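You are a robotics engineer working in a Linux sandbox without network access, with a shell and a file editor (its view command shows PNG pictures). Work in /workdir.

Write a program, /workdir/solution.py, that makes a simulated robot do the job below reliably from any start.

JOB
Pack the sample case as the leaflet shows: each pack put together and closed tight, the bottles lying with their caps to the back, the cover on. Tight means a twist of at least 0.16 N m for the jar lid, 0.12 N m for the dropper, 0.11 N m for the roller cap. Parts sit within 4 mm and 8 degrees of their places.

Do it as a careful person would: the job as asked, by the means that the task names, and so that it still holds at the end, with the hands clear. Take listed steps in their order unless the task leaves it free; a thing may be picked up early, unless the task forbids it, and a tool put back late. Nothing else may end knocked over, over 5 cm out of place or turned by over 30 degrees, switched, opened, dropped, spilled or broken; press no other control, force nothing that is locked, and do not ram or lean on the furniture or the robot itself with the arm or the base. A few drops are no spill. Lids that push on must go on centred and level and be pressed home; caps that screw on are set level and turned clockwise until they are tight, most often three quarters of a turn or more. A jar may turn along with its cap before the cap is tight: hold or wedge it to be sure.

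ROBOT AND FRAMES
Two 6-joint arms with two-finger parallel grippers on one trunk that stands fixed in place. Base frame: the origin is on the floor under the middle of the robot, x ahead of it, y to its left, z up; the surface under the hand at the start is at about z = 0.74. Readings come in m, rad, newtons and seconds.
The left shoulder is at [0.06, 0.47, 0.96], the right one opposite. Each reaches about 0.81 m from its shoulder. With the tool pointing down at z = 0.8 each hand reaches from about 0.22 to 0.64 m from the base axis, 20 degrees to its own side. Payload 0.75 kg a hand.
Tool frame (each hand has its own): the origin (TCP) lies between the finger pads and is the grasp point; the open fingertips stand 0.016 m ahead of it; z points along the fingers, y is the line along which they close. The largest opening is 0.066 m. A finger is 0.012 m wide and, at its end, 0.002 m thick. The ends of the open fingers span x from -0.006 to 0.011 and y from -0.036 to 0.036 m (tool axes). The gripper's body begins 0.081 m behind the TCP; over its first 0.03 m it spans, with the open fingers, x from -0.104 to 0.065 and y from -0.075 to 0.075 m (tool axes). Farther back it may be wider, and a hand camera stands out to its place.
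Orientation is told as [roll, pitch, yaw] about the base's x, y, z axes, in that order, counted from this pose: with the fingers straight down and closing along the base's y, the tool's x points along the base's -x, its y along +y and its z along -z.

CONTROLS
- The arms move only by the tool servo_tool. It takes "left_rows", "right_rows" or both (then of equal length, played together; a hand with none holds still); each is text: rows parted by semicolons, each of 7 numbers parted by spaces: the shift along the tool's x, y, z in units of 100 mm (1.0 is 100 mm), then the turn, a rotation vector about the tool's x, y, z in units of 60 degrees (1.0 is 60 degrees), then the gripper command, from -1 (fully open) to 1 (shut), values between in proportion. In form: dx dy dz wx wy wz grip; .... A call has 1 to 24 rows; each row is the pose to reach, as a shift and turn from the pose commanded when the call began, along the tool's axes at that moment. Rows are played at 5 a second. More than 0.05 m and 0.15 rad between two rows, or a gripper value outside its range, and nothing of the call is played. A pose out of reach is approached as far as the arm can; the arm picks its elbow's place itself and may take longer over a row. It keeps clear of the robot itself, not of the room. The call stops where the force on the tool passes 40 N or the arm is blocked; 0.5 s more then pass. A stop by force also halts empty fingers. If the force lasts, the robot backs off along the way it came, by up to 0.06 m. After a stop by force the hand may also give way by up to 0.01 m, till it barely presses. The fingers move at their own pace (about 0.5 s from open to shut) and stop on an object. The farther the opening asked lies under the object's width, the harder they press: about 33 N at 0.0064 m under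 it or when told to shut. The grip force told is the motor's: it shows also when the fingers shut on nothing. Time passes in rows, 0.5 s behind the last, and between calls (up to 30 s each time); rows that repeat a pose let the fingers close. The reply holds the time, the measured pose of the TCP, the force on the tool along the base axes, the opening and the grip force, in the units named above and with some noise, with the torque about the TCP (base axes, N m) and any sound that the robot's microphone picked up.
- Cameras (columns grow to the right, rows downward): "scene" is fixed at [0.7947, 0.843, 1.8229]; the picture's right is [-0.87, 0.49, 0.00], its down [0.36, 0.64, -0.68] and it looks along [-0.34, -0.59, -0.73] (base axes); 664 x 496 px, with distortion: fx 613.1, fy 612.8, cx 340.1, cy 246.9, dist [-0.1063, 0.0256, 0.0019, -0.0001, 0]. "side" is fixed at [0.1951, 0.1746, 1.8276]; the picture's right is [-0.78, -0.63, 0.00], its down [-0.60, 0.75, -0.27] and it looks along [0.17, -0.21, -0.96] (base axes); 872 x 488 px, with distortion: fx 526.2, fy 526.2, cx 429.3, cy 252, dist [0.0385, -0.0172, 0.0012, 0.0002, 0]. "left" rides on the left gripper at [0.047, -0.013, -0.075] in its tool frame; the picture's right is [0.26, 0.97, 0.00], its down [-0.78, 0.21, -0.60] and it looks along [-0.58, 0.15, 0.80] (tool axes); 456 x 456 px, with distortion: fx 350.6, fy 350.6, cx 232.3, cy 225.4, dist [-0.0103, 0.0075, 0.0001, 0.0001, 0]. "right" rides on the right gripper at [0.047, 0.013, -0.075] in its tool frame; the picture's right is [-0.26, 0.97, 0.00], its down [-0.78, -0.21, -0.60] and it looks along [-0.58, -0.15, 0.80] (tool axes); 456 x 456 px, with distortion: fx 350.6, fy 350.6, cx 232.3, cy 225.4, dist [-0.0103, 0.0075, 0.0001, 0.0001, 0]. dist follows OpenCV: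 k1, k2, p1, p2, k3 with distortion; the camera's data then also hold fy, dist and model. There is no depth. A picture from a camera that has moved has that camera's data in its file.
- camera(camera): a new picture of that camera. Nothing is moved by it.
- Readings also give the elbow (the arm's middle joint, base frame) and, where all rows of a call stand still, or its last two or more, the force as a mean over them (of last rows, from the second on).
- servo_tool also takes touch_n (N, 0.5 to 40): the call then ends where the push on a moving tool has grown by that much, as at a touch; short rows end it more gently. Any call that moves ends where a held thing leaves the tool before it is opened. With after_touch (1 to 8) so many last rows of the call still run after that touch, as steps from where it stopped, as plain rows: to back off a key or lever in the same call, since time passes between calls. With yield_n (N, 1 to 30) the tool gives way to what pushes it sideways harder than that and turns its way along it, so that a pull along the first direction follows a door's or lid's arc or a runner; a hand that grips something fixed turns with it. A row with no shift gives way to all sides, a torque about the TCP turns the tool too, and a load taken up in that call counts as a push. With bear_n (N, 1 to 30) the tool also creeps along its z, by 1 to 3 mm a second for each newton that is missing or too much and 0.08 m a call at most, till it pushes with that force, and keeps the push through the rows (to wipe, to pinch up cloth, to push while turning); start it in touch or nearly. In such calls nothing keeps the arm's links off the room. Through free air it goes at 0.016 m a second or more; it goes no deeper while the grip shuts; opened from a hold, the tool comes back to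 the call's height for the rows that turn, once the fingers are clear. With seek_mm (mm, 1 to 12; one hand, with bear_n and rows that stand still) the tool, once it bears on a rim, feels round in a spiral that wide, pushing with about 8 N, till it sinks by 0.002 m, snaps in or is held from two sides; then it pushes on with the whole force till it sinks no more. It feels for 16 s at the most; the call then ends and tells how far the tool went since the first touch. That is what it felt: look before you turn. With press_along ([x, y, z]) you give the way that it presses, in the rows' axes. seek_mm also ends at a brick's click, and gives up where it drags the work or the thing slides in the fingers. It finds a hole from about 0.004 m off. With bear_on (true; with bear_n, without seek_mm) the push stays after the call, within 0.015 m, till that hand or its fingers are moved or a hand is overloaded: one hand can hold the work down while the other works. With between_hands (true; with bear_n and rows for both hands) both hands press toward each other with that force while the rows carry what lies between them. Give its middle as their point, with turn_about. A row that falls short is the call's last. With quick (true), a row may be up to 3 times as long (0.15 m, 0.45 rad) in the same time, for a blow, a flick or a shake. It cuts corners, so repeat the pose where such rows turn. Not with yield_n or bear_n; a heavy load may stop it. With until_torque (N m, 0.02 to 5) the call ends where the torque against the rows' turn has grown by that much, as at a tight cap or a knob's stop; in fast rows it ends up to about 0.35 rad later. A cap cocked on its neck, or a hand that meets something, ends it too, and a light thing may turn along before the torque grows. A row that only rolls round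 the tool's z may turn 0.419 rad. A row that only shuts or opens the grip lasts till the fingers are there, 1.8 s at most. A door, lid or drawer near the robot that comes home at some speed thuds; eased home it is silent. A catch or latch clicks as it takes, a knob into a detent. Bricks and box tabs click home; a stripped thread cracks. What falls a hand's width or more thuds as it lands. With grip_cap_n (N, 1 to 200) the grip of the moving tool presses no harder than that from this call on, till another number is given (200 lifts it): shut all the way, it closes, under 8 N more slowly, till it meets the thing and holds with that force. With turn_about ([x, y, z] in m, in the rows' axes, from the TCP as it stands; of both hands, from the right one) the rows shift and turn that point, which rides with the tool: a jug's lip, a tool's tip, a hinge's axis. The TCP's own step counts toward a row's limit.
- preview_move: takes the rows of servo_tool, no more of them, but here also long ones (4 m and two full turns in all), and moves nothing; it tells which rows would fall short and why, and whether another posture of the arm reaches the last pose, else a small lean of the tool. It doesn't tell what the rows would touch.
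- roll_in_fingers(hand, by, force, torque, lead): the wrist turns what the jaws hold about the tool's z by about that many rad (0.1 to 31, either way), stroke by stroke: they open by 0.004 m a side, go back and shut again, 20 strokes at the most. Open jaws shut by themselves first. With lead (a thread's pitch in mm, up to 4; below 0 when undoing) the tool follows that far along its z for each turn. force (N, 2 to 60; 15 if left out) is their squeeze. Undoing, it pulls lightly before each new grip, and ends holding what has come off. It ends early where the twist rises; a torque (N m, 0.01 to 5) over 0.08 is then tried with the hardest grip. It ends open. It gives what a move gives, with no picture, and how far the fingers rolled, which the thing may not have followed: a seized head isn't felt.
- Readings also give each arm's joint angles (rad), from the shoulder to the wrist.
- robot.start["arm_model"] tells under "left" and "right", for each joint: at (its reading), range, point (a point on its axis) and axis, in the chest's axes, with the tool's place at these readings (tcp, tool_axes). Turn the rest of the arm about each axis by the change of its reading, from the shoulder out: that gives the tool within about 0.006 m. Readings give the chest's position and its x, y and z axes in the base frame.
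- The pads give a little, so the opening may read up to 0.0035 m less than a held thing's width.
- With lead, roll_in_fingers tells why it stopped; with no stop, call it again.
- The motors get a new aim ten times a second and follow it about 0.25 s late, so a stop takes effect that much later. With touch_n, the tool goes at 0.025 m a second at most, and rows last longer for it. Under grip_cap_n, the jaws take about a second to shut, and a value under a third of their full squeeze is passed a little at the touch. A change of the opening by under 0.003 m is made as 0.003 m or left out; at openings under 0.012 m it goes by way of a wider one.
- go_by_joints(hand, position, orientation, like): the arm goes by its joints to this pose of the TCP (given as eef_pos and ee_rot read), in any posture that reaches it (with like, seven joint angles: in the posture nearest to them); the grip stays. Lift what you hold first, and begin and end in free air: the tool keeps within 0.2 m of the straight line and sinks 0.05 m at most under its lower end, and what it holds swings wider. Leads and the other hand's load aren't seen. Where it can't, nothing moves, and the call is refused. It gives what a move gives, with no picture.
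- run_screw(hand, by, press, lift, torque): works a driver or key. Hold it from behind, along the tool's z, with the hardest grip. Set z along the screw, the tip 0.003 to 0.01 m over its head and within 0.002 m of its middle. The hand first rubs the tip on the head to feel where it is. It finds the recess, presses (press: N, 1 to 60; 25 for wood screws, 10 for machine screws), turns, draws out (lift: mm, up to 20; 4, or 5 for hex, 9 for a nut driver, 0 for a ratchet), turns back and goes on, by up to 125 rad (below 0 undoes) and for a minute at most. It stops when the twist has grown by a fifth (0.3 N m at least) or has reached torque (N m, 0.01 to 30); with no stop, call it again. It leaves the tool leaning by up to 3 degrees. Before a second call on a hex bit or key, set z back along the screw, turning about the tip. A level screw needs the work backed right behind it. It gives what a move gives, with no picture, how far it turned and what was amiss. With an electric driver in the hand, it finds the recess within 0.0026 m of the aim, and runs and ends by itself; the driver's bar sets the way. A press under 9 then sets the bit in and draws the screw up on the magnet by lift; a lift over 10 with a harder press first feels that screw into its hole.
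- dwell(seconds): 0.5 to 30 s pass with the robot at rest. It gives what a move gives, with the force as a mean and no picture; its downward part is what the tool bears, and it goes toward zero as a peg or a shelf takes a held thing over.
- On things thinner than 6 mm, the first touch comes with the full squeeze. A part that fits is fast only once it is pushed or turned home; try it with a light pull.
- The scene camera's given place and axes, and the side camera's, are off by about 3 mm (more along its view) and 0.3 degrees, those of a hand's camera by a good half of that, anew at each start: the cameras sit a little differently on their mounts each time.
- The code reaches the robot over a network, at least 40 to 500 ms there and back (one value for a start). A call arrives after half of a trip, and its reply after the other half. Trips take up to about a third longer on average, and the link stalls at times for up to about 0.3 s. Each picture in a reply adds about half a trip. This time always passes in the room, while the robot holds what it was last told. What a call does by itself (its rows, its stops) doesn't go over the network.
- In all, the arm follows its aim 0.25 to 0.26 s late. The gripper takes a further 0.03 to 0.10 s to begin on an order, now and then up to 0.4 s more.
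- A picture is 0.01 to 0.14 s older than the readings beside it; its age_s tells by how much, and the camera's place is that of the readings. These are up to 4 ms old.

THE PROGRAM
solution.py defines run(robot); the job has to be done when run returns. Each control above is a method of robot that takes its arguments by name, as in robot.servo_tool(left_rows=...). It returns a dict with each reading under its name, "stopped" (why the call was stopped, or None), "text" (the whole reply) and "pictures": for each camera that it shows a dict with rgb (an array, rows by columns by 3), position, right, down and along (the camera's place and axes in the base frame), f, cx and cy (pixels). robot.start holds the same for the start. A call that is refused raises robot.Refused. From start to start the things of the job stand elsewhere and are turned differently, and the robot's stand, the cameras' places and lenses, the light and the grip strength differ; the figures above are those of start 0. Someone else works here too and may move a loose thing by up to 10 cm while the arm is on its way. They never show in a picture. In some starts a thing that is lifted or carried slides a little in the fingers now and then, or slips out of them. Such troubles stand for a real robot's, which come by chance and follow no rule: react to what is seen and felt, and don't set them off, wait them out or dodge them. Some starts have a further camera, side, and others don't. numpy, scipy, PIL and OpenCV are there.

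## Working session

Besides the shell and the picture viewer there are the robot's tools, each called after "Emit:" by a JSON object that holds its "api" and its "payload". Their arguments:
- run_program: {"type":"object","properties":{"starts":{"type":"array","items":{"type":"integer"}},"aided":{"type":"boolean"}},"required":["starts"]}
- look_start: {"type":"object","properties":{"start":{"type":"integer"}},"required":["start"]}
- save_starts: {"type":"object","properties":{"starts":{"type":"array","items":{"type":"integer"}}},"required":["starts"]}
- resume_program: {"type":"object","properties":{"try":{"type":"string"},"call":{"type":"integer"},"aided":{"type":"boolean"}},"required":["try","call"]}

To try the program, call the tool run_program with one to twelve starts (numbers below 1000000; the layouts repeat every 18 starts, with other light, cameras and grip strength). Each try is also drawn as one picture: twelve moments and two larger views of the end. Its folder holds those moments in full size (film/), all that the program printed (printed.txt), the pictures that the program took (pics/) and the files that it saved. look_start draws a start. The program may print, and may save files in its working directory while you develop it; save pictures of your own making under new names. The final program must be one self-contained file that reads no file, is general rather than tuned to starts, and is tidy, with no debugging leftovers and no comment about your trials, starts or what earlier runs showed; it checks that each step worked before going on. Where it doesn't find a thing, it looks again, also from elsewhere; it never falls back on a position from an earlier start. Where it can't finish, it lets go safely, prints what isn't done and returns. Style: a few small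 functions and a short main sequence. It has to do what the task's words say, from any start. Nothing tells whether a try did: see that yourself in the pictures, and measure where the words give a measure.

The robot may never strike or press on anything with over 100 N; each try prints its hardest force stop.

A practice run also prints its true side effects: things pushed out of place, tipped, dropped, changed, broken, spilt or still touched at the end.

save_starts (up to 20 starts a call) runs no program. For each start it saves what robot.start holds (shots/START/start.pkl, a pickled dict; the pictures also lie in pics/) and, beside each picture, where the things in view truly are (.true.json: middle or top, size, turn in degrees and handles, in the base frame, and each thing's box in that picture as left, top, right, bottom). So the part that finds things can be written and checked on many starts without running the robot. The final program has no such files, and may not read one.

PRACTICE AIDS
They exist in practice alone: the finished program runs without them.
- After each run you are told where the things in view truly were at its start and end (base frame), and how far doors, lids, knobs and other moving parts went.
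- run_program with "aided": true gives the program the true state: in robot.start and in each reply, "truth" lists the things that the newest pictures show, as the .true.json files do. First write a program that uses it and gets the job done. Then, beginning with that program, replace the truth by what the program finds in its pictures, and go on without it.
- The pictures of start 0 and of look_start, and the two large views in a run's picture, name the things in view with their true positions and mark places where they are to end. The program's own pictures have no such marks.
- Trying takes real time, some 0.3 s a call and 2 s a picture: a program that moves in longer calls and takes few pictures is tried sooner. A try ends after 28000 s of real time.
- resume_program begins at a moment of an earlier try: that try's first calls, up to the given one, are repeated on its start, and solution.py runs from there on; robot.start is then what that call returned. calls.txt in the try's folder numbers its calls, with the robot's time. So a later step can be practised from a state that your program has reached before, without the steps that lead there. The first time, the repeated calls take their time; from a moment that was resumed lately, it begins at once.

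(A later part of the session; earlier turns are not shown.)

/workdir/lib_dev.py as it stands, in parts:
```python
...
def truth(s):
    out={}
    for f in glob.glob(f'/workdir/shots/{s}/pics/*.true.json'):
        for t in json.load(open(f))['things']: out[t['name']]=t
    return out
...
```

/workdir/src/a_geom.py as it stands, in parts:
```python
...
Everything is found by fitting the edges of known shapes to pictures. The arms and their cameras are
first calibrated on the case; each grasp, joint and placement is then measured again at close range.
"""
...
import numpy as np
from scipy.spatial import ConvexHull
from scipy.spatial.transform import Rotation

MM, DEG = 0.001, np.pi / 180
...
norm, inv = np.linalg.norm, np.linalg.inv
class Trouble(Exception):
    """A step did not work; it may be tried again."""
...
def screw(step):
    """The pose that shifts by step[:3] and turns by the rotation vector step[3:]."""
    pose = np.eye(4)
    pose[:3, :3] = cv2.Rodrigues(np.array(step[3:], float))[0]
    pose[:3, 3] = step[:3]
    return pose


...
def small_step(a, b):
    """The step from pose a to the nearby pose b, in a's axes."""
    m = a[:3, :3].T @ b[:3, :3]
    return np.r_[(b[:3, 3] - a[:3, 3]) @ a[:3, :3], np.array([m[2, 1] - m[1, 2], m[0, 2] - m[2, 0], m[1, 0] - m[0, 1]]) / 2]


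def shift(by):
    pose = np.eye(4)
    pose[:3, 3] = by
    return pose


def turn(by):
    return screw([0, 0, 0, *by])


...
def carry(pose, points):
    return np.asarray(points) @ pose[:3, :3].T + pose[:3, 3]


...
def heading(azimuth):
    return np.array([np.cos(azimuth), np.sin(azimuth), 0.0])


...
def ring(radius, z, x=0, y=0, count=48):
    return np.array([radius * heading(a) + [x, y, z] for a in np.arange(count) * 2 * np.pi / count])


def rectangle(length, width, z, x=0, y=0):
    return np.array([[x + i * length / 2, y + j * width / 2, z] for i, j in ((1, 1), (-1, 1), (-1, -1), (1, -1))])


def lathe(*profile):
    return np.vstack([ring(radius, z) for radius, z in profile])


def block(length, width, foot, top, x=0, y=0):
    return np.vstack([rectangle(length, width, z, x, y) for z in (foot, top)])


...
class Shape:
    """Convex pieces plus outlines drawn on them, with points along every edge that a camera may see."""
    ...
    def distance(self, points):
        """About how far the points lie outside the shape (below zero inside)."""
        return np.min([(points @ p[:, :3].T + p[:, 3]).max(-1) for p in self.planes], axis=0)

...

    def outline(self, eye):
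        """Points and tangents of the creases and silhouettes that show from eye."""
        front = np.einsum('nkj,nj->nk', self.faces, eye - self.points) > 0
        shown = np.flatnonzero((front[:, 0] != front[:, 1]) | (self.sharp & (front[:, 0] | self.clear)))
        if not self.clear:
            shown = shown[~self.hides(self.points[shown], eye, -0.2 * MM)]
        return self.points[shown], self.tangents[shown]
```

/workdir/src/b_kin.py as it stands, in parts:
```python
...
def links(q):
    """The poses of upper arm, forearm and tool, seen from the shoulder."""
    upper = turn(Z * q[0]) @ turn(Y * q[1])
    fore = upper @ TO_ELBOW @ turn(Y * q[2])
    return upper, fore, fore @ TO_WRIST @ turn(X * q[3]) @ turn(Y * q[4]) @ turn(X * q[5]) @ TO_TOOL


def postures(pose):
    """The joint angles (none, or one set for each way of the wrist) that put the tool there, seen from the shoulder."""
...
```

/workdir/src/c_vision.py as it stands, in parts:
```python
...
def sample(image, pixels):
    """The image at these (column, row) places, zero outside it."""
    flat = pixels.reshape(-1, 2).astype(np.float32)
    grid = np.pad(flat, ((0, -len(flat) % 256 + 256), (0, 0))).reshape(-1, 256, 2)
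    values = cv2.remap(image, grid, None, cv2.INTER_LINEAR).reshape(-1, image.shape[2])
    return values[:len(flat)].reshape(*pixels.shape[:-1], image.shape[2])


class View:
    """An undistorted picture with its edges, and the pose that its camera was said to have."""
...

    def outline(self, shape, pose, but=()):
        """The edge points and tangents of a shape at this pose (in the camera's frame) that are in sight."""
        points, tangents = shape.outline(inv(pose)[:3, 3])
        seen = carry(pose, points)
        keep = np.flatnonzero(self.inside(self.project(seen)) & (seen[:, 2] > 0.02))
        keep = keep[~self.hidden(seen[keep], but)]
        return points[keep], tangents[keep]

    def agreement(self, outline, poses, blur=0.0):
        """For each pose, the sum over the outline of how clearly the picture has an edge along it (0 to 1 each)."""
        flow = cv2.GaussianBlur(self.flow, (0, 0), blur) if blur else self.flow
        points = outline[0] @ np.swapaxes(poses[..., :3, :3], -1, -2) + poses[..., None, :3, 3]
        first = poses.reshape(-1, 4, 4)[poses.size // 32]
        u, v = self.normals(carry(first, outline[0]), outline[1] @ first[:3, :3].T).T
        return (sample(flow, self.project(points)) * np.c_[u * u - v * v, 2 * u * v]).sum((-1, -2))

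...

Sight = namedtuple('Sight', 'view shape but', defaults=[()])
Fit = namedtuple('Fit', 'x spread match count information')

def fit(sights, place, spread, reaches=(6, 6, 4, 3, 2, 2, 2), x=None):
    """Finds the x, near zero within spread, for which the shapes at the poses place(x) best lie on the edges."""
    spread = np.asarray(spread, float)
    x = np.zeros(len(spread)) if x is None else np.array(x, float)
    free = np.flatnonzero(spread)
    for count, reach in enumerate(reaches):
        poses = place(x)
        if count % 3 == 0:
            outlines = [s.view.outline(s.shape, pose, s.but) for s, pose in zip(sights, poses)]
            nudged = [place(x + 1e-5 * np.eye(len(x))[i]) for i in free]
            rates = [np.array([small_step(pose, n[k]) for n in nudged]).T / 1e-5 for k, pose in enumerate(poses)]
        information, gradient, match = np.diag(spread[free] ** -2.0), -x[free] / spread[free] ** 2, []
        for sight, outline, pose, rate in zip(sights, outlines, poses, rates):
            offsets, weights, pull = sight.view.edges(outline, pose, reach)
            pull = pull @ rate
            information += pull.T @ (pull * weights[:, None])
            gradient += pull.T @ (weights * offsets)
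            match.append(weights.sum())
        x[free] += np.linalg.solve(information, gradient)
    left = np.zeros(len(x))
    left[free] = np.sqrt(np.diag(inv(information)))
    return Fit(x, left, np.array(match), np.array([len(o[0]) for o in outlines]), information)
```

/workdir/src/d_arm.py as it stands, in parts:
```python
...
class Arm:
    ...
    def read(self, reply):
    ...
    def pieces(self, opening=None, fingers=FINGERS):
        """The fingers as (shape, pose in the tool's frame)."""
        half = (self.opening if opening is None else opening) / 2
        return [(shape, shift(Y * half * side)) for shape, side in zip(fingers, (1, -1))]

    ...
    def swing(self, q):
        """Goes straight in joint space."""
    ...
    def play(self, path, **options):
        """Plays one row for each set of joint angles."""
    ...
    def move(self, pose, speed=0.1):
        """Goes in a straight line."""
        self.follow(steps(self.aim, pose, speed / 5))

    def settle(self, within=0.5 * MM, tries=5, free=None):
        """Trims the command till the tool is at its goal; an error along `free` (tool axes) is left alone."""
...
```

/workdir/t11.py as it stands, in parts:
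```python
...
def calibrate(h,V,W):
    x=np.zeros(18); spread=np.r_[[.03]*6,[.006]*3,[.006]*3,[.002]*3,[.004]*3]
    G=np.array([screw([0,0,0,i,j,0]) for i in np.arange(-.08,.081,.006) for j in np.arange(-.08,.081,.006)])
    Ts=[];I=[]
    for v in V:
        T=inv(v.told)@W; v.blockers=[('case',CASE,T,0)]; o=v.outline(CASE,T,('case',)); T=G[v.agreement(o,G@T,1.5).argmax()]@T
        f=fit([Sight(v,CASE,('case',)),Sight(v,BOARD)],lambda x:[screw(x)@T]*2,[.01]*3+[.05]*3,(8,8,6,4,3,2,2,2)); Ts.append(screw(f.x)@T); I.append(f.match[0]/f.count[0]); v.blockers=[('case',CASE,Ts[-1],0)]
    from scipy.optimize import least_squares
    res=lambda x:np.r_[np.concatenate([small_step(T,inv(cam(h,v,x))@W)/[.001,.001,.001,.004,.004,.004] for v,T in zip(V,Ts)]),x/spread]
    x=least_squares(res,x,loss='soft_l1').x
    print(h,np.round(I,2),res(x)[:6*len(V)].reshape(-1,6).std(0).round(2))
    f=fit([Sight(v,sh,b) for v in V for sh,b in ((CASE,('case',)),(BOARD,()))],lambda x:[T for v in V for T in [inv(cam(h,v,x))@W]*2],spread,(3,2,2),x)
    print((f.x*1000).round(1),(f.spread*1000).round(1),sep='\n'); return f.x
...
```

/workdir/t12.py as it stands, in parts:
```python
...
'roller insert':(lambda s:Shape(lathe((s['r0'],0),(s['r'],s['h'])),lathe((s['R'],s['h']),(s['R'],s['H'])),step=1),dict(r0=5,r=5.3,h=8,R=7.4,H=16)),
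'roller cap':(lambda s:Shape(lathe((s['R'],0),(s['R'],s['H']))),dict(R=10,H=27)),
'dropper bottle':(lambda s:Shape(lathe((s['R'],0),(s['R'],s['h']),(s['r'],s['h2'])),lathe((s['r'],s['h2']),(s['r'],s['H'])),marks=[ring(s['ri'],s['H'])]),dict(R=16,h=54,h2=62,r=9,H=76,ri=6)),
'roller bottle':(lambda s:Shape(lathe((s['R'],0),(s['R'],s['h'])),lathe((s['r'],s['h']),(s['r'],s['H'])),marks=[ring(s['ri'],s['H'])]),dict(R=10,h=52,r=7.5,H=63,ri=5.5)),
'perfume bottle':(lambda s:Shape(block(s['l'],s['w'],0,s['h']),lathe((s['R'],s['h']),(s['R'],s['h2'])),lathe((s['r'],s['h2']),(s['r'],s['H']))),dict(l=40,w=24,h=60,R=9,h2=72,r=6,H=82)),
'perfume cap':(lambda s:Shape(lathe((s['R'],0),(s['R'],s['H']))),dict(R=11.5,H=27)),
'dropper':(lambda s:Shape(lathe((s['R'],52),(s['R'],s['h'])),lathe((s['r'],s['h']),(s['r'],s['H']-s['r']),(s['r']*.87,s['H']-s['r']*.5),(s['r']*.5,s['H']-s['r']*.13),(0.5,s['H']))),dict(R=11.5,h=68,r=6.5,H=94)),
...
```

```bash
cd /workdir; cat > src/e_things.py <<'E'


# ---------------------------------------------------------------- the things (mm; z runs from the foot up)

BOARD_TOP, TABLE_TOP, FOAM_TOP = 0.75, 0.74, 26


def dome(radius, top):
    return [(radius * np.cos(a), top - radius + radius * np.sin(a)) for a in np.array([0, 30, 60, 85]) * DEG]


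SHAPES = {
    'case': Shape(block(158, 254, 0, 6), np.vstack([block(144, 240, 6, 24.8), rectangle(141.6, 237.6, FOAM_TOP)]), step=4,
                  marks=[ring(27.2, FOAM_TOP, 34, 84), rectangle(48.5, 48.5, FOAM_TOP, -38, 84),
                         rectangle(108, 35.5, FOAM_TOP, 0, 18), rectangle(82.5, 22.8, FOAM_TOP, 0, -29),
                         rectangle(90, 42.4, FOAM_TOP, 0, -83)]),
    'board': Shape(block(320, 880, -10, 0), step=6),
    'hanger': Shape(block(64, 60, 0, 64), step=3),
    'jar': Shape(lathe((25.6, 0), (25.6, 21)), lathe((23.5, 21), (23.5, 32)), clear=True),
    'cup': Shape(lathe((20, 0), (20, 26)), lathe((23.4, 26), (23.4, 28)), marks=[ring(18.4, 28)]),
    'liner': Shape(lathe((17, 0), (17, 6)), lathe((23.3, 6), (23.3, 8))),
    'lid': Shape(lathe((26.5, 0), (26.5, 17))),
    'dropper bottle': Shape(lathe((16.1, 0), (16.1, 52), (8.8, 61.5)), lathe((8.8, 61.5), (8.8, 76))),
    'dropper': Shape(lathe((2, -52), (3.5, -44), (3.5, 0)), lathe((11.5, 0), (11.5, 17)), lathe((6.7, 17), *dome(6.7, 42))),
    'roller bottle': Shape(lathe((9.9, 0), (9.9, 49)), lathe((7.4, 49), (7.4, 63))),
    'insert': Shape(lathe((5, 0), (5.3, 8)), lathe((7.4, 8), (7.4, 16)), step=1),
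    'roller cap': Shape(lathe((10, 0), (10, 27))),
    'perfume bottle': Shape(block(39.6, 23.6, 0, 59.5), lathe((8.3, 59.5), (8.3, 71)), lathe((5.6, 71), (5.6, 82))),
    'perfume cap': Shape(lathe((11.3, 0), (11.3, 27))),
    'compact': Shape(block(45.2, 45.2, 0, 18), marks=[ring(10.9, 18), ring(13.1, 18)]),
    'cover': Shape(block(248, 152, 0, 56), lathe((11.5, 56), (11.5, 74)), clear=True, step=4),
}
TABLE = Shape(block(900, 2000, -300, -10, x=290), step=500)
LEAFLET = Shape(np.vstack([rectangle(200, 470, -10, x=225), rectangle(100, 470, 260, x=300)]), step=100)
UNKNOWN = Shape(block(500, 1100, 0, 112, x=70), step=500)


class Thing:
    """Something with a shape and a pose, which is given in the frame of its parent: a hand, a thing or the room."""

    def __init__(self, name, shape):
        self.name, self.shape = name, shape
        self.parent, self.local = None, None

    @property
    def pose(self):
        return self.local if self.parent is None else self.parent.pose @ self.local

    @property
    def root(self):
        """The hand that carries it, or the lowest thing of its pack."""
        return self if self.parent is None else self.parent.root if isinstance(self.parent, Thing) else self.parent

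    def put(self, pose, parent=None):
        self.parent, self.local = parent, pose if parent is None else inv(parent.pose) @ pose
E
cat > src/f_cell.py <<'E'


# ---------------------------------------------------------------- the work cell

class Cell:
    """Both arms, what is known of the things, and moves that keep clear of them."""

    def __init__(self, robot):
        self.robot = robot
        self.left, self.right = self.arms = Arm(self, 'left', 1), Arm(self, 'right', -1)
        self.things = {name: Thing(name, shape) for name, shape in SHAPES.items()}
        self.room = []
        self.random = np.random.default_rng(0)

    def __getitem__(self, name):
        return self.things[name]

    def call(self, control, **arguments):
        try:
            reply = getattr(self.robot, control)(**arguments)
        except self.robot.Refused as refusal:
            raise Trouble(f'{control} was refused: {refusal}')
        if 'time_s' in reply:
            for arm in self.arms:
                arm.read(reply)
        return reply

    def other(self, arm):
        return self.right if arm is self.left else self.left

    def known(self):
        return [thing for thing in self.things.values() if thing.local is not None]

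    def pack(self, root):
        """Everything that a hand carries, or a thing with all that is on it."""
        return [thing for thing in self.known() if thing.root is root]

    def look(self, arm):
        """A picture from a hand's camera, with all that is known to stand in its way."""
        self.call('dwell', seconds=0.5)
        view = View(self.call('camera', camera=arm.name)['pictures'][arm.name])
        view.q, view.rest = arm.q, inv(arm.shoulder @ links(arm.q)[2] @ CAMERA[arm.side]) @ view.told
        view.pose = arm.pose @ CAMERA[arm.side] @ view.rest @ screw(arm.errors[12:])
        back = inv(view.pose)
        for hand in self.arms:
            tool, margin = (inv(arm.mount), 0.7 * MM) if hand is arm else (back @ hand.pose, 2 * MM)
            view.blockers += [((hand, k), shape, tool @ pose, margin) for k, (shape, pose) in enumerate(hand.pieces())]
            view.blockers += [] if hand is arm else [(hand, PALM, tool, margin)]
        view.blockers += [(thing, thing.shape, back @ thing.pose, 0.5 * MM) for thing in self.known()
                          if not thing.shape.clear and thing.name != 'board']
        return view

    def load(self, arm):
        """Points (tool frame) on all that a hand carries."""
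        back = inv(arm.pose)
        return np.vstack([np.zeros((0, 3))] + [carry(back @ thing.pose, thing.shape.skin) for thing in self.pack(arm)])

    def obstacles(self, arm, but=()):
        things = [(thing.shape, thing.pose) for thing in self.known() if thing.root is not arm and thing not in but]
        return [(shape, carry(pose, shape.middle), inv(pose)) for shape, pose in things + self.room]

    def clearance(self, arm, path, opening=None, load=None, but=(), obstacles=None):
        """How far the arm and its load stay from everything else on this path, up to 40 mm."""
        load = self.load(arm) if load is None else load
        balls = np.vstack([arm.balls(q, opening, load) for q in path])
        least = 40 * MM
        for shape, middle, back in self.obstacles(arm, but) if obstacles is None else obstacles:
            near = balls[norm(balls[:, :3] - middle, axis=1) < balls[:, 3] + shape.radius + least]
            least = np.min(shape.distance(carry(back, near[:, :3])) - near[:, 3], initial=least)
        other = self.other(arm)
        return least if other in but else min(least, between_balls(balls, other.balls(other.q)))

    def travel(self, arm, goal, margin=20 * MM):
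        """Takes the arm to these joint angles on a free way, which may begin and end close to things."""
        start, load, obstacles = arm.goal, self.load(arm), self.obstacles(arm)
        ends = [(arm.tool(q)[:3, 3], self.clearance(arm, [q], load=load, obstacles=obstacles)) for q in (start, goal)]

        def free(a, b):
            shares = np.linspace(0, 1, int(abs((b - a) * [4, 4, 3, 2, 2, 1]).max() / 0.1) + 2)[1:]
            for share in sorted(shares, key=lambda s: round(s * len(shares)) % 4):
                q = a + share * (b - a)
                at = arm.tool(q)[:3, 3]
                needed = min(margin, *(room - 2 * MM + 0.15 * norm(at - end) for end, room in ends))
                if self.clearance(arm, [q], load=load, obstacles=obstacles) < needed:
                    return False
            return True

        for q in find_way(start, goal, free, self.random):
            count = int(abs((q - arm.goal) * [2, 2, 2, 1, 1, 0.3]).max() / 1.6) + 1
            for part in np.linspace(arm.goal, q, count + 1)[1:]:
                arm.swing(part)


def between_balls(a, b):
    return (cdist(a[:, :3], b[:, :3]) - a[:, 3:] - b[:, 3]).min()


def find_way(start, goal, free, random):
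    """Joint angles to pass from start to goal, each step free: straight, or by growing a tree from both ends."""
    trees, lift = ([[start]], [[goal]]), np.array([0, -1, 0, 0, 0, 0.0])
    if free(start, goal):
        return [goal]
    for count in range(400):
        own, far = trees[count % 2], trees[1 - count % 2]
        way = own[0] if count < 8 else own[random.integers(len(own))]
        step = lift * 0.1 * (1 + count // 2) if count < 8 else random.normal(0.2 * lift, 0.3) * random.uniform(0.3, 1.5)
        new = np.clip(way[-1] + step, LOWEST + 0.05, HIGHEST - 0.05)
        if not free(way[-1], new):
            continue
        own.append(way + [new])
        meeting = min(far, key=lambda other: norm(other[-1] - new) + other[-1][1])
        if free(new, meeting[-1]):
            whole = own[-1] + meeting[::-1]
            return (whole[::-1] if count % 2 else whole)[1:]
    raise Trouble('found no free way')
E
cat > src/g_calib.py <<'E'


# ---------------------------------------------------------------- calibration

def grid(*axes):
    return np.array(list(itertools.product(*axes)))


def span(half, step):
    return np.arange(-round(half / step), round(half / step) + 1) * step


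def looking_at(cell, arm, target, distances, count, tilt=0.9):
    """Random postures, well clear of everything, in which the hand's camera looks at the target."""
    found, obstacles = [], cell.obstacles(arm)
    for _ in range(40 * count):
        lean = heading(cell.random.uniform(0, 2 * np.pi)) * tilt * cell.random.uniform() ** 0.5
        camera = shift(target) @ turn(lean) @ turn(Z * cell.random.uniform(0, 2 * np.pi)) @ DOWN
        tool = camera @ shift(-Z * cell.random.uniform(*distances)) @ inv(arm.mount)
        found += [q for q in arm.postures(tool, 0.15) if abs(q[3]) < 1.7 and abs(q[4]) > 0.3
                  and cell.clearance(arm, [q], obstacles=obstacles) > 30 * MM]
        if len(found) >= count:
            break
    return found


def camera_at(arm, q, rest, errors):
    return arm.tool(q, errors) @ CAMERA[arm.side] @ rest @ screw(errors[12:])


def most_telling(arm, options, count):
    """The postures that together tell most about the arm's errors, in an order that keeps the way short."""
    rates = []
    for q in options:
        poses = [camera_at(arm, q, np.eye(4), errors) for errors in np.vstack([np.zeros(18), np.diag(ERROR_SPREAD)])]
        rates.append(np.array([small_step(poses[0], pose) for pose in poses[1:]]) / np.repeat([0.001, 0.003], 3))
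    information, chosen = np.eye(18), []
    for _ in range(count):
        best = np.argmax([np.linalg.slogdet(information + rate @ rate.T)[1] for rate in rates])
        information += rates[best] @ rates[best].T
        chosen.append(options[best])
    order = [arm.q]
    while chosen:
        order.append(chosen.pop(np.argmin([norm(q - order[-1]) for q in chosen])))
    return order[1:]


def measure_mount(arm, views):
    """Where the camera sits on the hand, from the open fingers in its pictures."""
    sights = [Sight(view, shape, [(arm, k)], False) for view in views for k, shape in enumerate(FINGER_TIPS)]

    def place(x):
        return [inv(CAMERA[arm.side] @ screw(x)) @ pose for _, pose in arm.pieces(WIDEST)] * len(views)

    shifts = grid(span(5 * MM, 0.5 * MM), span(5 * MM, 0.5 * MM), span(9 * MM, MM), [0], [0], [0])
    score = 0
    for sight, pose in zip(sights[:4], place(np.zeros(6))):
        poses = np.repeat(pose[None], len(shifts), 0)
        poses[:, :3, 3] -= shifts[:, :3]
        score += sight.view.agreement(sight.outline(pose), poses, 1.5)
    return fit(sights, place, ERROR_SPREAD[12:] * 3, (5, 4, 3, 2, 2), shifts[score.argmax()])


def sight_case(cell, view, camera, doubt):
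    """The camera's true pose, from the case and the board in its picture, and how well that is known."""
    sights = [Sight(view, cell[name].shape, [cell['case']] * (name == 'case')) for name in ('case', 'board')]
    poses = [inv(camera) @ cell[name].pose for name in ('case', 'board')]
    view.blockers = [b if b[0] is not cell['case'] else (*b[:2], poses[0], 0) for b in view.blockers]
    turns = grid([0], [0], [0], span(doubt, 0.007), span(doubt, 0.007), span(doubt / 2, 0.025))
    back = np.array([screw(-step) for step in turns])
    best = turns[view.agreement(sights[0].outline(poses[0]), back @ poses[0], 1.5).argmax()]
    found = fit(sights, lambda x: [inv(screw(x)) @ pose for pose in poses], [0.02] * 3 + [0.1] * 3,
                (8, 8, 6, 4, 3, 2, 2, 2), best)
    doubts = inv(found.information) * 3 + np.diag(np.repeat([0.0004, 0.0012], 3) ** 2)
    return camera @ screw(found.x), np.linalg.cholesky(inv(doubts)).T, found.match[0] / max(found.count[0], 50)


def calibrate(cell, arm):
    """Finds an arm's errors from pictures of the case, taken in very different postures."""
    views = []
    for q in most_telling(arm, looking_at(cell, arm, cell['case'].pose[:3, 3], (0.24, 0.36), 90), 8):
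        cell.travel(arm, q, 25 * MM)
        views.append(cell.look(arm))
    mount = measure_mount(arm, views)
    firmness = np.linalg.cholesky(inv(inv(mount.information) * 30 + np.diag(np.repeat([0.0002, 0.0005], 3) ** 2))).T
    arm.errors[12:] = mount.x
    for doubt in (0.14, 0.03):
        seen = [(view, *sight_case(cell, view, camera_at(arm, view.q, view.rest, arm.errors), doubt)) for view in views]

        def misses(errors):
            return np.concatenate([errors / ERROR_SPREAD, firmness @ (errors[12:] - mount.x)]
                                  + [weights @ small_step(camera, camera_at(arm, view.q, view.rest, errors))
                                     for view, camera, weights, match in seen if match > 0.35])

        arm.errors = least_squares(misses, arm.errors, loss='cauchy', f_scale=2.0, x_scale=ERROR_SPREAD).x
    agreeing = (norm(misses(arm.errors)[24:].reshape(-1, 6), axis=1) < 7).sum()
    note('calibrated', arm.name, (arm.errors * 1000).round(1), [round(s[3], 2) for s in seen], norm(misses(arm.errors)[18:].reshape(-1, 6), axis=1).round(1))
    if agreeing < 5:
        raise Trouble(f'could not calibrate the {arm.name} arm')
E
python3 - <<'E'
a=open('/workdir/src/a_geom.py').read()
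a=a.replace("from scipy.spatial import ConvexHull\n","from scipy.optimize import least_squares\nfrom scipy.spatial import ConvexHull\nfrom scipy.spatial.distance import cdist\n")
a=a.replace('''    def outline(self, eye):
        """Points and tangents of the creases and silhouettes that show from eye."""''','''    def outline(self, eye, creases=True):
        """Points and tangents of the silhouettes and creases that show from eye."""''')
a=a.replace("(self.sharp & (front[:, 0] | self.clear)))","(creases & self.sharp & (front[:, 0] | self.clear)))")
open('/workdir/src/a_geom.py','w').write(a)
s=open('/workdir/src/c_vision.py').read()
s=s.replace("def outline(self, shape, pose, but=()):","def outline(self, shape, pose, but=(), creases=True):").replace("shape.outline(inv(pose)[:3, 3])","shape.outline(inv(pose)[:3, 3], creases)")
s=s.replace("""Sight = namedtuple('Sight', 'view shape but', defaults=[()])
Fit =""",'''class Sight(namedtuple('Sight', 'view shape but creases', defaults=[(), True])):
    """A shape in a picture; the things listed in `but` do not hide it."""

    def outline(self, pose):
        return self.view.outline(self.shape, pose, self.but, self.creases)


Fit =''').replace("s.view.outline(s.shape, pose, s.but) for s, pose","sight.outline(pose) for sight, pose")
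open('/workdir/src/c_vision.py','w').write(s)
E
cat > harness.py <<'E'
"""dev: loads the sources into one namespace, logs, checkpoints"""
import os
os.environ.setdefault('OPENBLAS_NUM_THREADS','1')
import sys,glob,pickle,time,types,traceback,json
import numpy as np,cv2
cv2.setNumThreads(1)
np.set_printoptions(suppress=True,linewidth=250)
sol=types.ModuleType('sol'); sys.modules['sol']=sol
STATE=dict(calls=0,t=0,log=None,pics=0,cell=None,t0=time.time())
def note(*a):
    line=f"[{STATE['calls']} {STATE['t']:.0f}s cpu{time.process_time():.0f}] "+' '.join(str(x.round(2).tolist() if isinstance(x,np.ndarray) else round(float(x),3) if isinstance(x,(float,np.floating)) else x) for x in a)
    if STATE['log']: STATE['log'].write(line+'\n'); STATE['log'].flush()
    else: print(line)
sol.note=note
for f in sorted(glob.glob('/workdir/src/*.py')): exec(compile(open(f).read(),f,'exec'),sol.__dict__)
NAMES={'cream jar':'jar','inner cup':'cup','jar liner':'liner','jar lid':'lid','powder compact':'compact','case cover':'cover','roller insert':'insert','kitting board':'board','sample case':'case','dropper hanger':'hanger'}
class Spy:
    def __init__(s,robot): s.robot=robot; s.start=robot.start; s.Refused=robot.Refused; s.truth={}; s.take(robot.start); s.last=robot.start; s.picture=None
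    def take(s,r):
        for t in r.get('truth',[]) or []: s.truth[NAMES.get(t['name'],t['name'])]=dict(t,call=STATE['calls'])
    def __getattr__(s,name):
        def f(**kw):
            STATE['calls']+=1
            r=getattr(s.robot,name)(**kw); s.take(r); STATE['t']=r.get('time_s',STATE['t'])
            if 'time_s' in r:
                s.last=r
                extra=[l for l in r['text'].split('\n') if not l.startswith(('left_','right_','time_s','chest','truth'))]
                if extra: note('  said',name,extra)
            else: s.picture=r['pictures'][kw['camera']]; STATE['pics']+=1
            return r
        return f
def begin(robot):
    STATE['log']=open('log.txt','w'); return Spy(robot)
def save(cell,tag):
    robot=cell.robot; cell.robot=None
    pickle.dump((cell,STATE['calls']),open(f'cp_{tag}.pkl','wb')); cell.robot=robot; note('CHECKPOINT',tag,STATE['calls'])
def restore(robot,path):
    cell,STATE['calls']=pickle.load(open('/workdir/runs/'+path,'rb')); cell.robot=robot
    for t in cell.things.values(): t.shape=sol.SHAPES[t.name]
    for a in cell.arms: a.read(robot.start)
    return cell
def true_pose(t,name):
    s=sol; h=t['size'][2]
    if name=='board': return s.shift([*t['centre'][:2],0.75])
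    if name in('case','hanger'): return s.shift([*t['centre'][:2],0.75])
    T=s.shift(t['centre'])@s.turn(s.Z*t['yaw']*s.DEG)@s.turn(s.Y*t['tilt']*s.DEG)@s.shift([0,0,-h/2])
    return T@s.shift([0,0,0.052]) if name=='dropper' else T
E
cat > solution.py <<'E'
import sys; sys.path.insert(0,'/workdir')
import harness
def run(robot):
    g=dict(harness.sol.__dict__,H=harness); exec(compile(open('/workdir/exp.py').read(),'exp.py','exec'),g)
    try: g['go'](harness.begin(robot))
    except Exception:
        import traceback; harness.note(traceback.format_exc()); print(traceback.format_exc()[-600:])
E
cat > exp.py <<'E'
def setup(robot):
    cell=Cell(robot)
    for n in ('case','board','hanger'): cell[n].put(H.true_pose(robot.truth[n],n))
    cell.room=[(TABLE,cell['board'].pose),(LEAFLET,cell['case'].pose),(UNKNOWN,cell['board'].pose)]
    for a in cell.arms:
        a.home=a.postures(shift([0.28,0.42*a.side,1.05])@DOWN)[0]
    for a in cell.arms[::-1]: cell.travel(a,a.home)
    for a in cell.arms: calibrate(cell,a); cell.travel(a,a.home)
    cell.room.pop()
    for n in cell.things: cell[n].put(H.true_pose(robot.truth[n],n))
    H.save(cell,'cal'); return cell
def err(a): return small_step(a.aim,a.pose)*1000
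def go(robot):
    cell=setup(robot); a=cell.right
    for k in range(10):
        q=looking_at(cell,a,[0.45,-0.25,0.75],(0.22,0.3),1)[0]; cell.travel(a,q); note('arrive',err(a))
        for step in (Z*0.02,X*0.002):
            a.move(a.aim@shift(step)); note(' moved',err(a)); n=H.STATE['calls']; a.settle(); n=H.STATE['calls']-n; e=err(a); cell.call('dwell',seconds=1); note('  settled',n,e,err(a))
E
```

```text
(no output)
```

Emit:
{"api": "run_program", "payload": {"starts": [0,9,4], "aided": true}}

```text
start 0: the program ran to its end; ended at 85 s after 62 calls; force stops 0; side effects: none; picture: runs/007_start0/film.png
truly, at the start (base frame, m): cream jar middle [0.368, 0.353, 0.766], turned -46.0 degrees; inner cup middle [0.39, 0.081, 0.764], turned 134.0 degrees; jar liner middle [0.412, 0.242, 0.754], turned -90.0 degrees; dropper bottle middle [0.37, -0.296, 0.788], turned -54.0 degrees; roller bottle middle [0.395, -0.395, 0.781], turned 110.0 degrees; perfume bottle middle [0.583, -0.396, 0.791], turned -65.0 degrees; powder compact middle [0.402, -0.164, 0.759], turned 66.0 degrees; case cover middle [0.557, 0.31, 0.787], turned -90.0 degrees; jar lid middle [0.407, 0.16, 0.758], turned -90.0 degrees; dropper middle [0.587, -0.18, 0.809], turned -90.0 degrees; roller insert middle [0.484, -0.187, 0.757], turned -180.0 degrees; roller cap middle [0.463, -0.253, 0.76], turned 151.0 degrees; perfume cap middle [0.582, -0.296, 0.763], turned 172.0 degrees; kitting board middle [0.502, 0.02, 0.745], turned -90.0 degrees; sample case middle [0.547, 0.02, 0.763], turned -90.0 degrees; dropper hanger middle [0.587, -0.18, 0.782], turned -90.0 degrees
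truly, at the end (base frame, m): cream jar middle [0.368, 0.353, 0.766], turned -46.0 degrees; inner cup middle [0.39, 0.081, 0.764], turned 134.0 degrees; jar liner middle [0.412, 0.242, 0.754], turned -90.0 degrees; dropper bottle middle [0.37, -0.296, 0.788], turned -54.0 degrees; roller bottle middle [0.395, -0.395, 0.781], turned 110.0 degrees; perfume bottle middle [0.583, -0.396, 0.791], turned -65.0 degrees; powder compact middle [0.402, -0.164, 0.759], turned 66.0 degrees; case cover middle [0.557, 0.31, 0.787], turned -90.0 degrees; jar lid middle [0.407, 0.16, 0.758], turned -90.0 degrees; dropper middle [0.587, -0.18, 0.809], turned -90.0 degrees; roller insert middle [0.484, -0.187, 0.757], turned -180.0 degrees; roller cap middle [0.463, -0.253, 0.76], turned 151.0 degrees; perfume cap middle [0.582, -0.296, 0.763], turned 172.0 degrees; dropper hanger middle [0.587, -0.18, 0.782], turned -90.0 degrees; sample case middle [0.547, 0.02, 0.763], turned -90.0 degrees; sample case leaflet middle [0.78, 0.026, 0.873], turned -89.0 degrees
src/c_vision.py", line 71, in agreement
    return (sample(flow, self.project(points)) * np.c_[u * u - v * v, 2 * u * v]).sum((-1, -2))
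            ~~~~~~^^^^^^^^^^^^^^^^^^^^^^^^^^^^
  File "/workdir/src/c_vision.py", line 9, in sample
    values = cv2.remap(image, grid, None, cv2.INTER_LINEAR).reshape(-1, image.shape[2])
             ~~~~~~~~~^^^^^^^^^^^^^^^^^^^^^^^^^^^^^^^^^^^^^
cv2.error: OpenCV(4.12.0) /io/opencv/modules/imgproc/src/imgwarp.cpp:1713: error: (-215:Assertion failed) dst.cols < SHRT_MAX && dst.rows < SHRT_MAX && src.cols < SHRT_MAX && src.rows < SHRT_MAX in function 'remap'

start 9: the program ran to its end; ended at 230 s after 194 calls; force stops 0; side effects: none; picture: runs/007_start9/film.png
truly, at the start (base frame, m): cream jar middle [0.297, 0.413, 0.766], turned -32.0 degrees; inner cup middle [0.513, 0.192, 0.764], turned 48.0 degrees; jar liner middle [0.289, 0.138, 0.754], turned -60.0 degrees; dropper bottle middle [0.392, -0.149, 0.788], turned 37.0 degrees; roller bottle middle [0.264, -0.253, 0.781], turned 116.0 degrees; perfume bottle middle [0.311, -0.074, 0.791], turned 41.0 degrees; powder compact middle [0.287, -0.409, 0.759], turned -12.0 degrees; case cover middle [0.455, 0.382, 0.787], turned 88.0 degrees; jar lid middle [0.297, 0.037, 0.758], turned 128.0 degrees; dropper middle [0.487, -0.18, 0.809], turned -90.0 degrees; roller insert middle [0.516, -0.368, 0.757], turned 38.0 degrees; roller cap middle [0.344, -0.417, 0.76], turned 4.0 degrees; perfume cap middle [0.453, -0.401, 0.763], turned 29.0 degrees; dropper hanger middle [0.487, -0.18, 0.782], turned -90.0 degrees; kitting board middle [0.402, 0.02, 0.745], turned -90.0 degrees; sample case middle [0.447, 0.02, 0.763], turned -90.0 degrees
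truly, at the end (base frame, m): cream jar middle [0.297, 0.413, 0.766], turned -32.0 degrees; inner cup middle [0.513, 0.192, 0.764], turned 48.0 degrees; jar liner middle [0.289, 0.138, 0.754], turned -60.0 degrees; dropper bottle middle [0.392, -0.149, 0.788], turned 37.0 degrees; roller bottle middle [0.264, -0.253, 0.781], turned 116.0 degrees; perfume bottle middle [0.311, -0.074, 0.791], turned 41.0 degrees; powder compact middle [0.287, -0.409, 0.759], turned -12.0 degrees; case cover middle [0.455, 0.382, 0.787], turned 88.0 degrees; jar lid middle [0.297, 0.037, 0.758], turned 128.0 degrees; dropper middle [0.487, -0.18, 0.809], turned -90.0 degrees; roller insert middle [0.516, -0.368, 0.757], turned 38.0 degrees; roller cap middle [0.344, -0.417, 0.76], turned 4.0 degrees; perfume cap middle [0.453, -0.401, 0.763], turned 29.0 degrees; dropper hanger middle [0.487, -0.18, 0.782], turned -90.0 degrees; sample case middle [0.447, 0.02, 0.763], turned -90.0 degrees; kitting board middle [0.402, 0.02, 0.745], turned -90.0 degrees

start 4: the program ran to its end; ended at 323 s after 210 calls; force stops 0; side effects: none; picture: runs/007_start4/film.png
truly, at the start (base frame, m): cream jar middle [0.388, 0.393, 0.766], turned 148.0 degrees; inner cup middle [0.362, 0.12, 0.764], turned 73.0 degrees; jar liner middle [0.441, 0.465, 0.752], turned 93.0 degrees; dropper bottle middle [0.35, -0.093, 0.788], turned -27.0 degrees; roller bottle middle [0.509, -0.187, 0.781], turned 54.0 degrees; perfume bottle middle [0.369, -0.264, 0.791], turned 145.0 degrees; powder compact middle [0.49, -0.327, 0.759], turned 110.0 degrees; case cover middle [0.557, 0.31, 0.787], turned -90.0 degrees; jar lid middle [0.409, 0.009, 0.758], turned 23.0 degrees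; dropper middle [0.587, -0.18, 0.809], turned -90.0 degrees; roller insert middle [0.549, -0.389, 0.757], turned -165.0 degrees; roller cap middle [0.362, -0.348, 0.76], turned 46.0 degrees; perfume cap middle [0.45, -0.225, 0.763], turned -45.0 degrees; dropper hanger middle [0.587, -0.18, 0.782], turned -90.0 degrees; kitting board middle [0.502, 0.02, 0.745], turned -90.0 degrees; sample case middle [0.547, 0.02, 0.763], turned -90.0 degrees
truly, at the end (base frame, m): cream jar middle [0.388, 0.393, 0.766], turned 148.0 degrees; inner cup middle [0.362, 0.12, 0.764], turned 73.0 degrees; jar liner middle [0.441, 0.465, 0.752], turned 93.0 degrees; dropper bottle middle [0.35, -0.093, 0.788], turned -27.0 degrees; roller bottle middle [0.509, -0.187, 0.781], turned 54.0 degrees; perfume bottle middle [0.369, -0.264, 0.791], turned 145.0 degrees; powder compact middle [0.49, -0.327, 0.759], turned 110.0 degrees; case cover middle [0.557, 0.31, 0.787], turned -90.0 degrees; jar lid middle [0.409, 0.009, 0.758], turned 23.0 degrees; dropper middle [0.587, -0.18, 0.809], turned -90.0 degrees; roller insert middle [0.549, -0.389, 0.757], turned -165.0 degrees; roller cap middle [0.362, -0.348, 0.76], turned 46.0 degrees; perfume cap middle [0.45, -0.225, 0.763], turned -45.0 degrees; dropper hanger middle [0.587, -0.18, 0.782], turned -90.0 degrees; kitting board middle [0.502, 0.02, 0.745], turned -90.0 degrees; sample case middle [0.547, 0.02, 0.763], turned -90.0 degrees
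```

```bash
cd /workdir; cat runs/007_start9/log.txt | cut -c1-220 | head -40; grep calib runs/007_start4/log.txt; grep -c said runs/007_start4/log.txt
```

```text
[33 37s cpu6] calibrated left [-6.8, -4.4, -3.7, 25.9, -4.8, 26.4, -1.5, -0.8, 0.1, 2.6, 3.9, -3.0, 0.1, 1.3, 2.0, -3.0, 0.8, 0.7] [np.float64(0.73), np.float64(0.73), np.float64(0.65), np.float64(0.64), np.float64(0.6),
[65 80s cpu11] calibrated right [-0.9, -6.7, -0.2, 12.1, 21.9, 11.5, 5.3, -2.6, -0.5, -2.2, 2.5, -0.4, 0.5, -0.6, -3.0, 0.9, 2.3, -0.0] [np.float64(0.68), np.float64(0.65), np.float64(0.66), np.float64(0.67), np.float64(
[67 88s cpu11] CHECKPOINT cal 67
[69 91s cpu11] arrive [0.47, -1.4, -0.5, -9.25, 0.04, 1.75]
[70 92s cpu11]   said servo_tool ["right joints allow a turn about the tool's z of: [2.269, -3.665]"]
[70 92s cpu11]  moved [0.81, 0.28, -2.29, -3.65, -3.36, 0.37]
[71 93s cpu11]   said servo_tool ["right joints allow a turn about the tool's z of: [2.269, -3.665]"]
[72 94s cpu11]   said servo_tool ["right joints allow a turn about the tool's z of: [2.269, -3.665]"]
[73 94s cpu11]   said servo_tool ["right joints allow a turn about the tool's z of: [2.269, -3.665]"]
[74 95s cpu11]   said servo_tool ["right joints allow a turn about the tool's z of: [2.269, -3.665]"]
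[75 96s cpu11]   said servo_tool ["right joints allow a turn about the tool's z of: [2.269, -3.665]"]
[76 98s cpu11]   settled 5 [0.1, 0.35, -0.38, -0.82, -0.88, 0.75] [0.09, 0.15, -0.47, -1.47, -1.56, 0.84]
[77 99s cpu11]   said servo_tool ["right joints allow a turn about the tool's z of: [2.269, -3.665]"]
[77 99s cpu11]  moved [-1.11, 0.35, 0.23, -1.7, -0.4, 5.34]
[78 100s cpu11]   said servo_tool ["right joints allow a turn about the tool's z of: [2.269, -3.665]"]
[79 100s cpu11]   said servo_tool ["right joints allow a turn about the tool's z of: [2.269, -3.665]"]
[80 101s cpu11]   said servo_tool ["right joints allow a turn about the tool's z of: [2.269, -3.665]"]
[81 102s cpu11]   said servo_tool ["right joints allow a turn about the tool's z of: [2.269, -3.665]"]
[82 103s cpu11]   said servo_tool ["right joints allow a turn about the tool's z of: [2.269, -3.665]"]
[83 105s cpu11]   settled 5 [0.35, -0.66, -0.15, 0.75, -0.43, 2.91] [-0.05, -0.58, -0.84, -0.56, -2.54, 2.7]
[86 109s cpu12] arrive [-0.59, -0.98, 0.46, 3.02, -6.44, -4.27]
[87 110s cpu12]   said servo_tool ["right joints allow a turn about the tool's z of: [1.396, -4.538]"]
[87 110s cpu12]  moved [-0.92, 0.12, -1.47, -0.09, -2.48, -2.45]
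[88 111s cpu12]   said servo_tool ["right joints allow a turn about the tool's z of: [1.396, -4.538]"]
[89 112s cpu12]   said servo_tool ["right joints allow a turn about the tool's z of: [1.396, -4.538]"]
[90 113s cpu12]   said servo_tool ["right joints allow a turn about the tool's z of: [1.396, -4.538]"]
[91 114s cpu12]   said servo_tool ["right joints allow a turn about the tool's z of: [1.396, -4.538]"]
[92 115s cpu12]   said servo_tool ["right joints allow a turn about the tool's z of: [1.396, -4.538]"]
[93 116s cpu12]   settled 5 [0.35, -0.13, 0.06, 3.01, 5.16, -2.28] [0.29, 0.15, 0.1, 2.74, 5.52, -1.76]
[94 117s cpu12]   said servo_tool ["right joints allow a turn about the tool's z of: [1.396, -4.538]"]
[94 117s cpu12]  moved [-1.64, 0.3, 0.08, 2.44, 4.87, 4.68]
[95 118s cpu12]   said servo_tool ["right joints allow a turn about the tool's z of: [1.396, -4.538]"]
[96 119s cpu12]   said servo_tool ["right joints allow a turn about the tool's z of: [1.396, -4.538]"]
[97 120s cpu12]   said servo_tool ["right joints allow a turn about the tool's z of: [1.396, -4.538]"]
[98 121s cpu12]   settled 3 [-0.1, -0.24, -0.04, 2.0, 1.51, 5.87] [-0.1, -0.45, -0.26, 1.88, 1.48, 5.83]
[99 123s cpu12] arrive [-1.22, -0.74, 0.73, -0.25, -0.03, 7.37]
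[100 124s cpu12]   said servo_tool ["right joints allow a turn about the tool's z of: [2.443, -3.491]"]
[100 124s cpu12]  moved [-1.57, -0.28, -0.67, 4.61, -6.94, 3.76]
[101 125s cpu12]   said servo_tool ["right joints allow a turn about the tool's z of: [2.443, -3.491]"]
[102 126s cpu12]   said servo_tool ["right joints allow a turn about the tool's z of: [2.443, -3.491]"]
[33 50s cpu6] calibrated left [9.9, -2.0, -1.9, -43.4, 5.8, 43.0, 0.1, 2.2, 0.5, -1.1, 0.2, 4.3, 2.5, -0.5, -0.7, 1.0, 1.4, -1.4] [np.float64(0.72), np.float64(0.68), np.float64(0.71), np.float64(0.7), np.float64(0.66), np.float64(0.62), np.float64(0.72), np.float64(0.7)] [0.8, 0.8, 1.0, 1.1, 1.5, 2.6, 0.8, 1.5, 1.0]
[62 100s cpu12] calibrated right [1.7, -0.9, -1.2, -7.4, -41.5, -4.8, -7.4, 0.2, 0.4, 0.5, 2.3, 0.7, -0.5, -0.5, 1.1, 1.7, 1.8, 0.5] [np.float64(0.79), np.float64(0.8), np.float64(0.71), np.float64(0.72), np.float64(0.81), np.float64(0.82), np.float64(0.76), np.float64(0.77)] [1.6, 1.8, 1.3, 2.1, 1.3, 2.2, 1.0, 1.6, 1.6]
101
```

```bash
cd /workdir; sed -i "s/'chest','truth'))\]/'chest','truth')) and 'joints allow' not in l]/" harness.py; for s in 9 4; do grep -v said runs/007_start$s/log.txt | grep -E "settled|moved" | cut -d' ' -f4- | cut -c1-120 | head -24; done
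```

```text
 moved [0.81, 0.28, -2.29, -3.65, -3.36, 0.37]
  settled 5 [0.1, 0.35, -0.38, -0.82, -0.88, 0.75] [0.09, 0.15, -0.47, -1.47, -1.56, 0.84]
 moved [-1.11, 0.35, 0.23, -1.7, -0.4, 5.34]
  settled 5 [0.35, -0.66, -0.15, 0.75, -0.43, 2.91] [-0.05, -0.58, -0.84, -0.56, -2.54, 2.7]
 moved [-0.92, 0.12, -1.47, -0.09, -2.48, -2.45]
  settled 5 [0.35, -0.13, 0.06, 3.01, 5.16, -2.28] [0.29, 0.15, 0.1, 2.74, 5.52, -1.76]
 moved [-1.64, 0.3, 0.08, 2.44, 4.87, 4.68]
  settled 3 [-0.1, -0.24, -0.04, 2.0, 1.51, 5.87] [-0.1, -0.45, -0.26, 1.88, 1.48, 5.83]
 moved [-1.57, -0.28, -0.67, 4.61, -6.94, 3.76]
  settled 5 [0.49, 0.69, -1.13, 2.4, -3.84, -4.87] [0.3, 0.66, -1.18, 2.27, -4.01, -4.8]
 moved [-1.31, 0.17, -0.65, 3.1, -2.07, -4.9]
  settled 1 [0.03, -0.03, -0.32, 2.46, 1.39, 0.87] [0.19, 0.12, -0.47, 0.88, 0.81, 1.18]
 moved [0.23, -0.4, -0.8, -3.9, -2.93, -0.56]
  settled 2 [-0.08, -0.46, 0.04, 3.49, 3.29, -1.53] [0.16, -0.71, -0.08, 3.81, 2.72, 0.14]
 moved [-0.26, 0.07, -0.61, 3.13, 3.12, 8.76]
  settled 3 [-0.2, 0.04, 0.04, -1.5, -0.97, 0.22] [0.01, 0.32, -0.21, -1.71, -0.62, -0.7]
 moved [-0.04, -1.49, 0.8, 0.86, -0.48, -1.01]
  settled 5 [0.23, 0.43, 0.05, -0.81, 0.48, -6.25] [0.04, 0.78, 0.1, -1.6, 0.43, -6.39]
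 moved [-0.54, 0.94, 0.36, -0.32, -0.56, -7.85]
  settled 5 [-0.65, 0.72, 0.52, -1.96, 1.84, -9.49] [-0.52, 0.11, 0.49, -1.9, 2.78, -7.49]
 moved [-1.13, -1.78, -0.11, 4.54, -6.47, 3.73]
  settled 5 [-0.27, 0.27, -0.47, -2.87, -0.65, -8.99] [-0.24, 0.25, -0.56, -4.04, -1.25, -8.25]
 moved [-2.02, -1.05, 0.33, -2.92, 2.19, -4.45]
  settled 2 [0.09, -0.37, -0.09, 1.07, -2.04, 3.36] [0.56, 0.14, -0.53, 1.22, -4.09, 0.73]
 moved [-2.27, 0.21, -1.22, 0.39, -7.0, 2.32]
  settled 5 [-1.94, 1.23, 0.32, -4.7, -10.21, 1.73] [-1.18, 0.81, 0.56, -2.32, -7.51, -1.05]
 moved [-0.86, 0.74, 0.49, -3.24, -6.03, -4.06]
  settled 5 [-0.87, 0.94, 0.62, -5.28, 0.84, -2.18] [-0.49, 0.51, 0.98, -5.65, 2.38, -2.68]
 moved [-0.39, 0.71, -2.3, 5.01, -7.0, 3.17]
  settled 2 [0.26, 0.08, 0.33, -8.77, 2.26, 3.86] [0.01, -0.36, 0.16, -7.46, 2.23, 3.82]
 moved [-1.17, 0.19, 0.2, -10.89, 3.17, 0.43]
  settled 1 [0.09, 0.0, 0.1, 3.94, -1.65, -2.53] [0.47, 0.27, 0.09, 4.99, -1.7, -3.11]
 moved [0.53, -1.35, -1.17, 2.41, -0.83, -0.98]
  settled 5 [-0.42, -1.15, 0.15, 5.67, 0.27, 5.35] [-0.6, -0.97, 0.63, 6.06, -0.16, 5.22]
 moved [-1.55, -1.23, 0.27, 4.94, 0.13, 5.41]
  settled 5 [0.04, 0.91, 0.28, -3.19, -0.15, 5.51] [0.32, 0.76, 0.26, -3.79, -0.5, 6.24]
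 moved [0.61, -0.45, -2.0, -5.34, 3.49, -3.15]
  settled 5 [-1.68, -1.13, 1.04, 3.44, -6.7, 0.6] [-1.79, -1.14, 0.67, 3.5, -6.47, 0.11]
 moved [-0.71, -0.31, -1.43, 2.21, -3.96, -2.35]
  settled 3 [0.03, -0.19, -0.09, 5.63, 0.0, -1.52] [0.45, -0.01, -0.26, 5.4, 1.42, -1.85]
 moved [-0.38, 0.3, -0.82, -1.04, -5.97, 6.76]
  settled 5 [-0.26, -0.21, -0.15, 3.53, 5.27, 3.96] [-0.83, 0.6, 0.56, 1.54, 6.34, 2.95]
 moved [-1.37, 0.62, 0.37, 1.75, 5.15, -3.97]
  settled 1 [0.03, -0.32, -0.07, -1.92, -0.33, 1.21] [0.42, -0.89, 0.01, 0.03, -3.6, 3.92]
 moved [0.06, -0.28, -1.46, -2.06, -2.28, 0.95]
  settled 5 [1.35, -1.0, 1.5, 2.64, 7.69, 3.99] [1.06, -0.52, 1.02, 0.49, 7.08, 4.25]
 moved [0.31, 0.3, 0.6, -2.04, 6.46, 4.07]
  settled 5 [-1.21, 0.03, 0.43, 0.27, -2.6, 5.76] [-1.03, -0.48, 0.25, 0.42, -3.05, 5.42]
```

```bash
cd /workdir; python3 - <<'E'
s=open('/workdir/src/c_vision.py').read()
s=s.replace("""((0, -len(flat) % 256 + 256), (0, 0))).reshape(-1, 256, 2)""","""((0, -len(flat) % 1024 + 1024), (0, 0))).reshape(-1, 1024, 2)""")
open('/workdir/src/c_vision.py','w').write(s)
e=open('exp.py').read(); open('expbase.py','w').write(e[:e.index('def go')])
s=open('solution.py').read().replace("exec(compile(open('/workdir/exp.py').read(),'exp.py','exec'),g)","[exec(compile(open(f'/workdir/{f}.py').read(),f'/workdir/{f}.py','exec'),g) for f in ('expbase','exp')]"); open('solution.py','w').write(s)
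E
cat > exp.py <<'E'
def go(robot):
    cell=H.restore(robot,'007_start9/cp_cal.pkl'); a=cell.right
    cell.travel(a,a.postures(shift([0.4,-0.25,0.92])@DOWN)[0]); a.move(a.aim@shift(Z*.02))
    def show(t): note(t,err(a),((a.q-a.goal)*1000).round(1),robot.last['right_joint angles'],robot.last['right_eef_pos'])
    for k in range(4): cell.call('dwell',seconds=.5); show('dwell')
    for k in range(8): a.play([a.goal]); show('zero')
    for k in range(4): a.play([a.goal]*4); show('zero4')
    for k in range(10): a.trim[4]+=.001; a.play([a.goal]); show('j4')
    for k in range(8): a.trim[1]+=.001; a.play([a.goal]); show('j1')
    for k in range(4): a.swing(a.goal); show('swing')
E
```

```text
(no output)
```

Emit:
{"api": "resume_program", "payload": {"try": "007_start9", "call": 67, "aided": true}}

```text
start 9: the program ran to its end; ended at 127 s after 40 calls; force stops 0; side effects: none; picture: runs/008_start9/film.png
truly, at the start (base frame, m): cream jar middle [0.297, 0.413, 0.766], turned -32.0 degrees; inner cup middle [0.513, 0.192, 0.764], turned 48.0 degrees; jar liner middle [0.289, 0.138, 0.754], turned -60.0 degrees; dropper bottle middle [0.392, -0.149, 0.788], turned 37.0 degrees; roller bottle middle [0.264, -0.253, 0.781], turned 116.0 degrees; perfume bottle middle [0.311, -0.074, 0.791], turned 41.0 degrees; powder compact middle [0.287, -0.409, 0.759], turned -12.0 degrees; case cover middle [0.455, 0.382, 0.787], turned 88.0 degrees; jar lid middle [0.297, 0.037, 0.758], turned 128.0 degrees; dropper middle [0.487, -0.18, 0.809], turned -90.0 degrees; roller insert middle [0.516, -0.368, 0.757], turned 38.0 degrees; roller cap middle [0.344, -0.417, 0.76], turned 4.0 degrees; perfume cap middle [0.453, -0.401, 0.763], turned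 29.0 degrees; dropper hanger middle [0.487, -0.18, 0.782], turned -90.0 degrees; kitting board middle [0.402, 0.02, 0.745], turned -90.0 degrees; sample case middle [0.447, 0.02, 0.763], turned -90.0 degrees
truly, at the end (base frame, m): cream jar middle [0.297, 0.413, 0.766], turned -32.0 degrees; inner cup middle [0.513, 0.192, 0.764], turned 48.0 degrees; jar liner middle [0.289, 0.138, 0.754], turned -60.0 degrees; dropper bottle middle [0.392, -0.149, 0.788], turned 37.0 degrees; roller bottle middle [0.264, -0.253, 0.781], turned 116.0 degrees; perfume bottle middle [0.311, -0.074, 0.791], turned 41.0 degrees; powder compact middle [0.287, -0.409, 0.759], turned -12.0 degrees; case cover middle [0.455, 0.382, 0.787], turned 88.0 degrees; jar lid middle [0.297, 0.037, 0.758], turned 128.0 degrees; dropper middle [0.487, -0.18, 0.809], turned -90.0 degrees; roller insert middle [0.516, -0.368, 0.757], turned 38.0 degrees; roller cap middle [0.344, -0.417, 0.76], turned 4.0 degrees; perfume cap middle [0.453, -0.401, 0.763], turned 29.0 degrees; dropper hanger middle [0.487, -0.18, 0.782], turned -90.0 degrees; sample case middle [0.447, 0.02, 0.763], turned -90.0 degrees; kitting board middle [0.402, 0.02, 0.745], turned -90.0 degrees
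```

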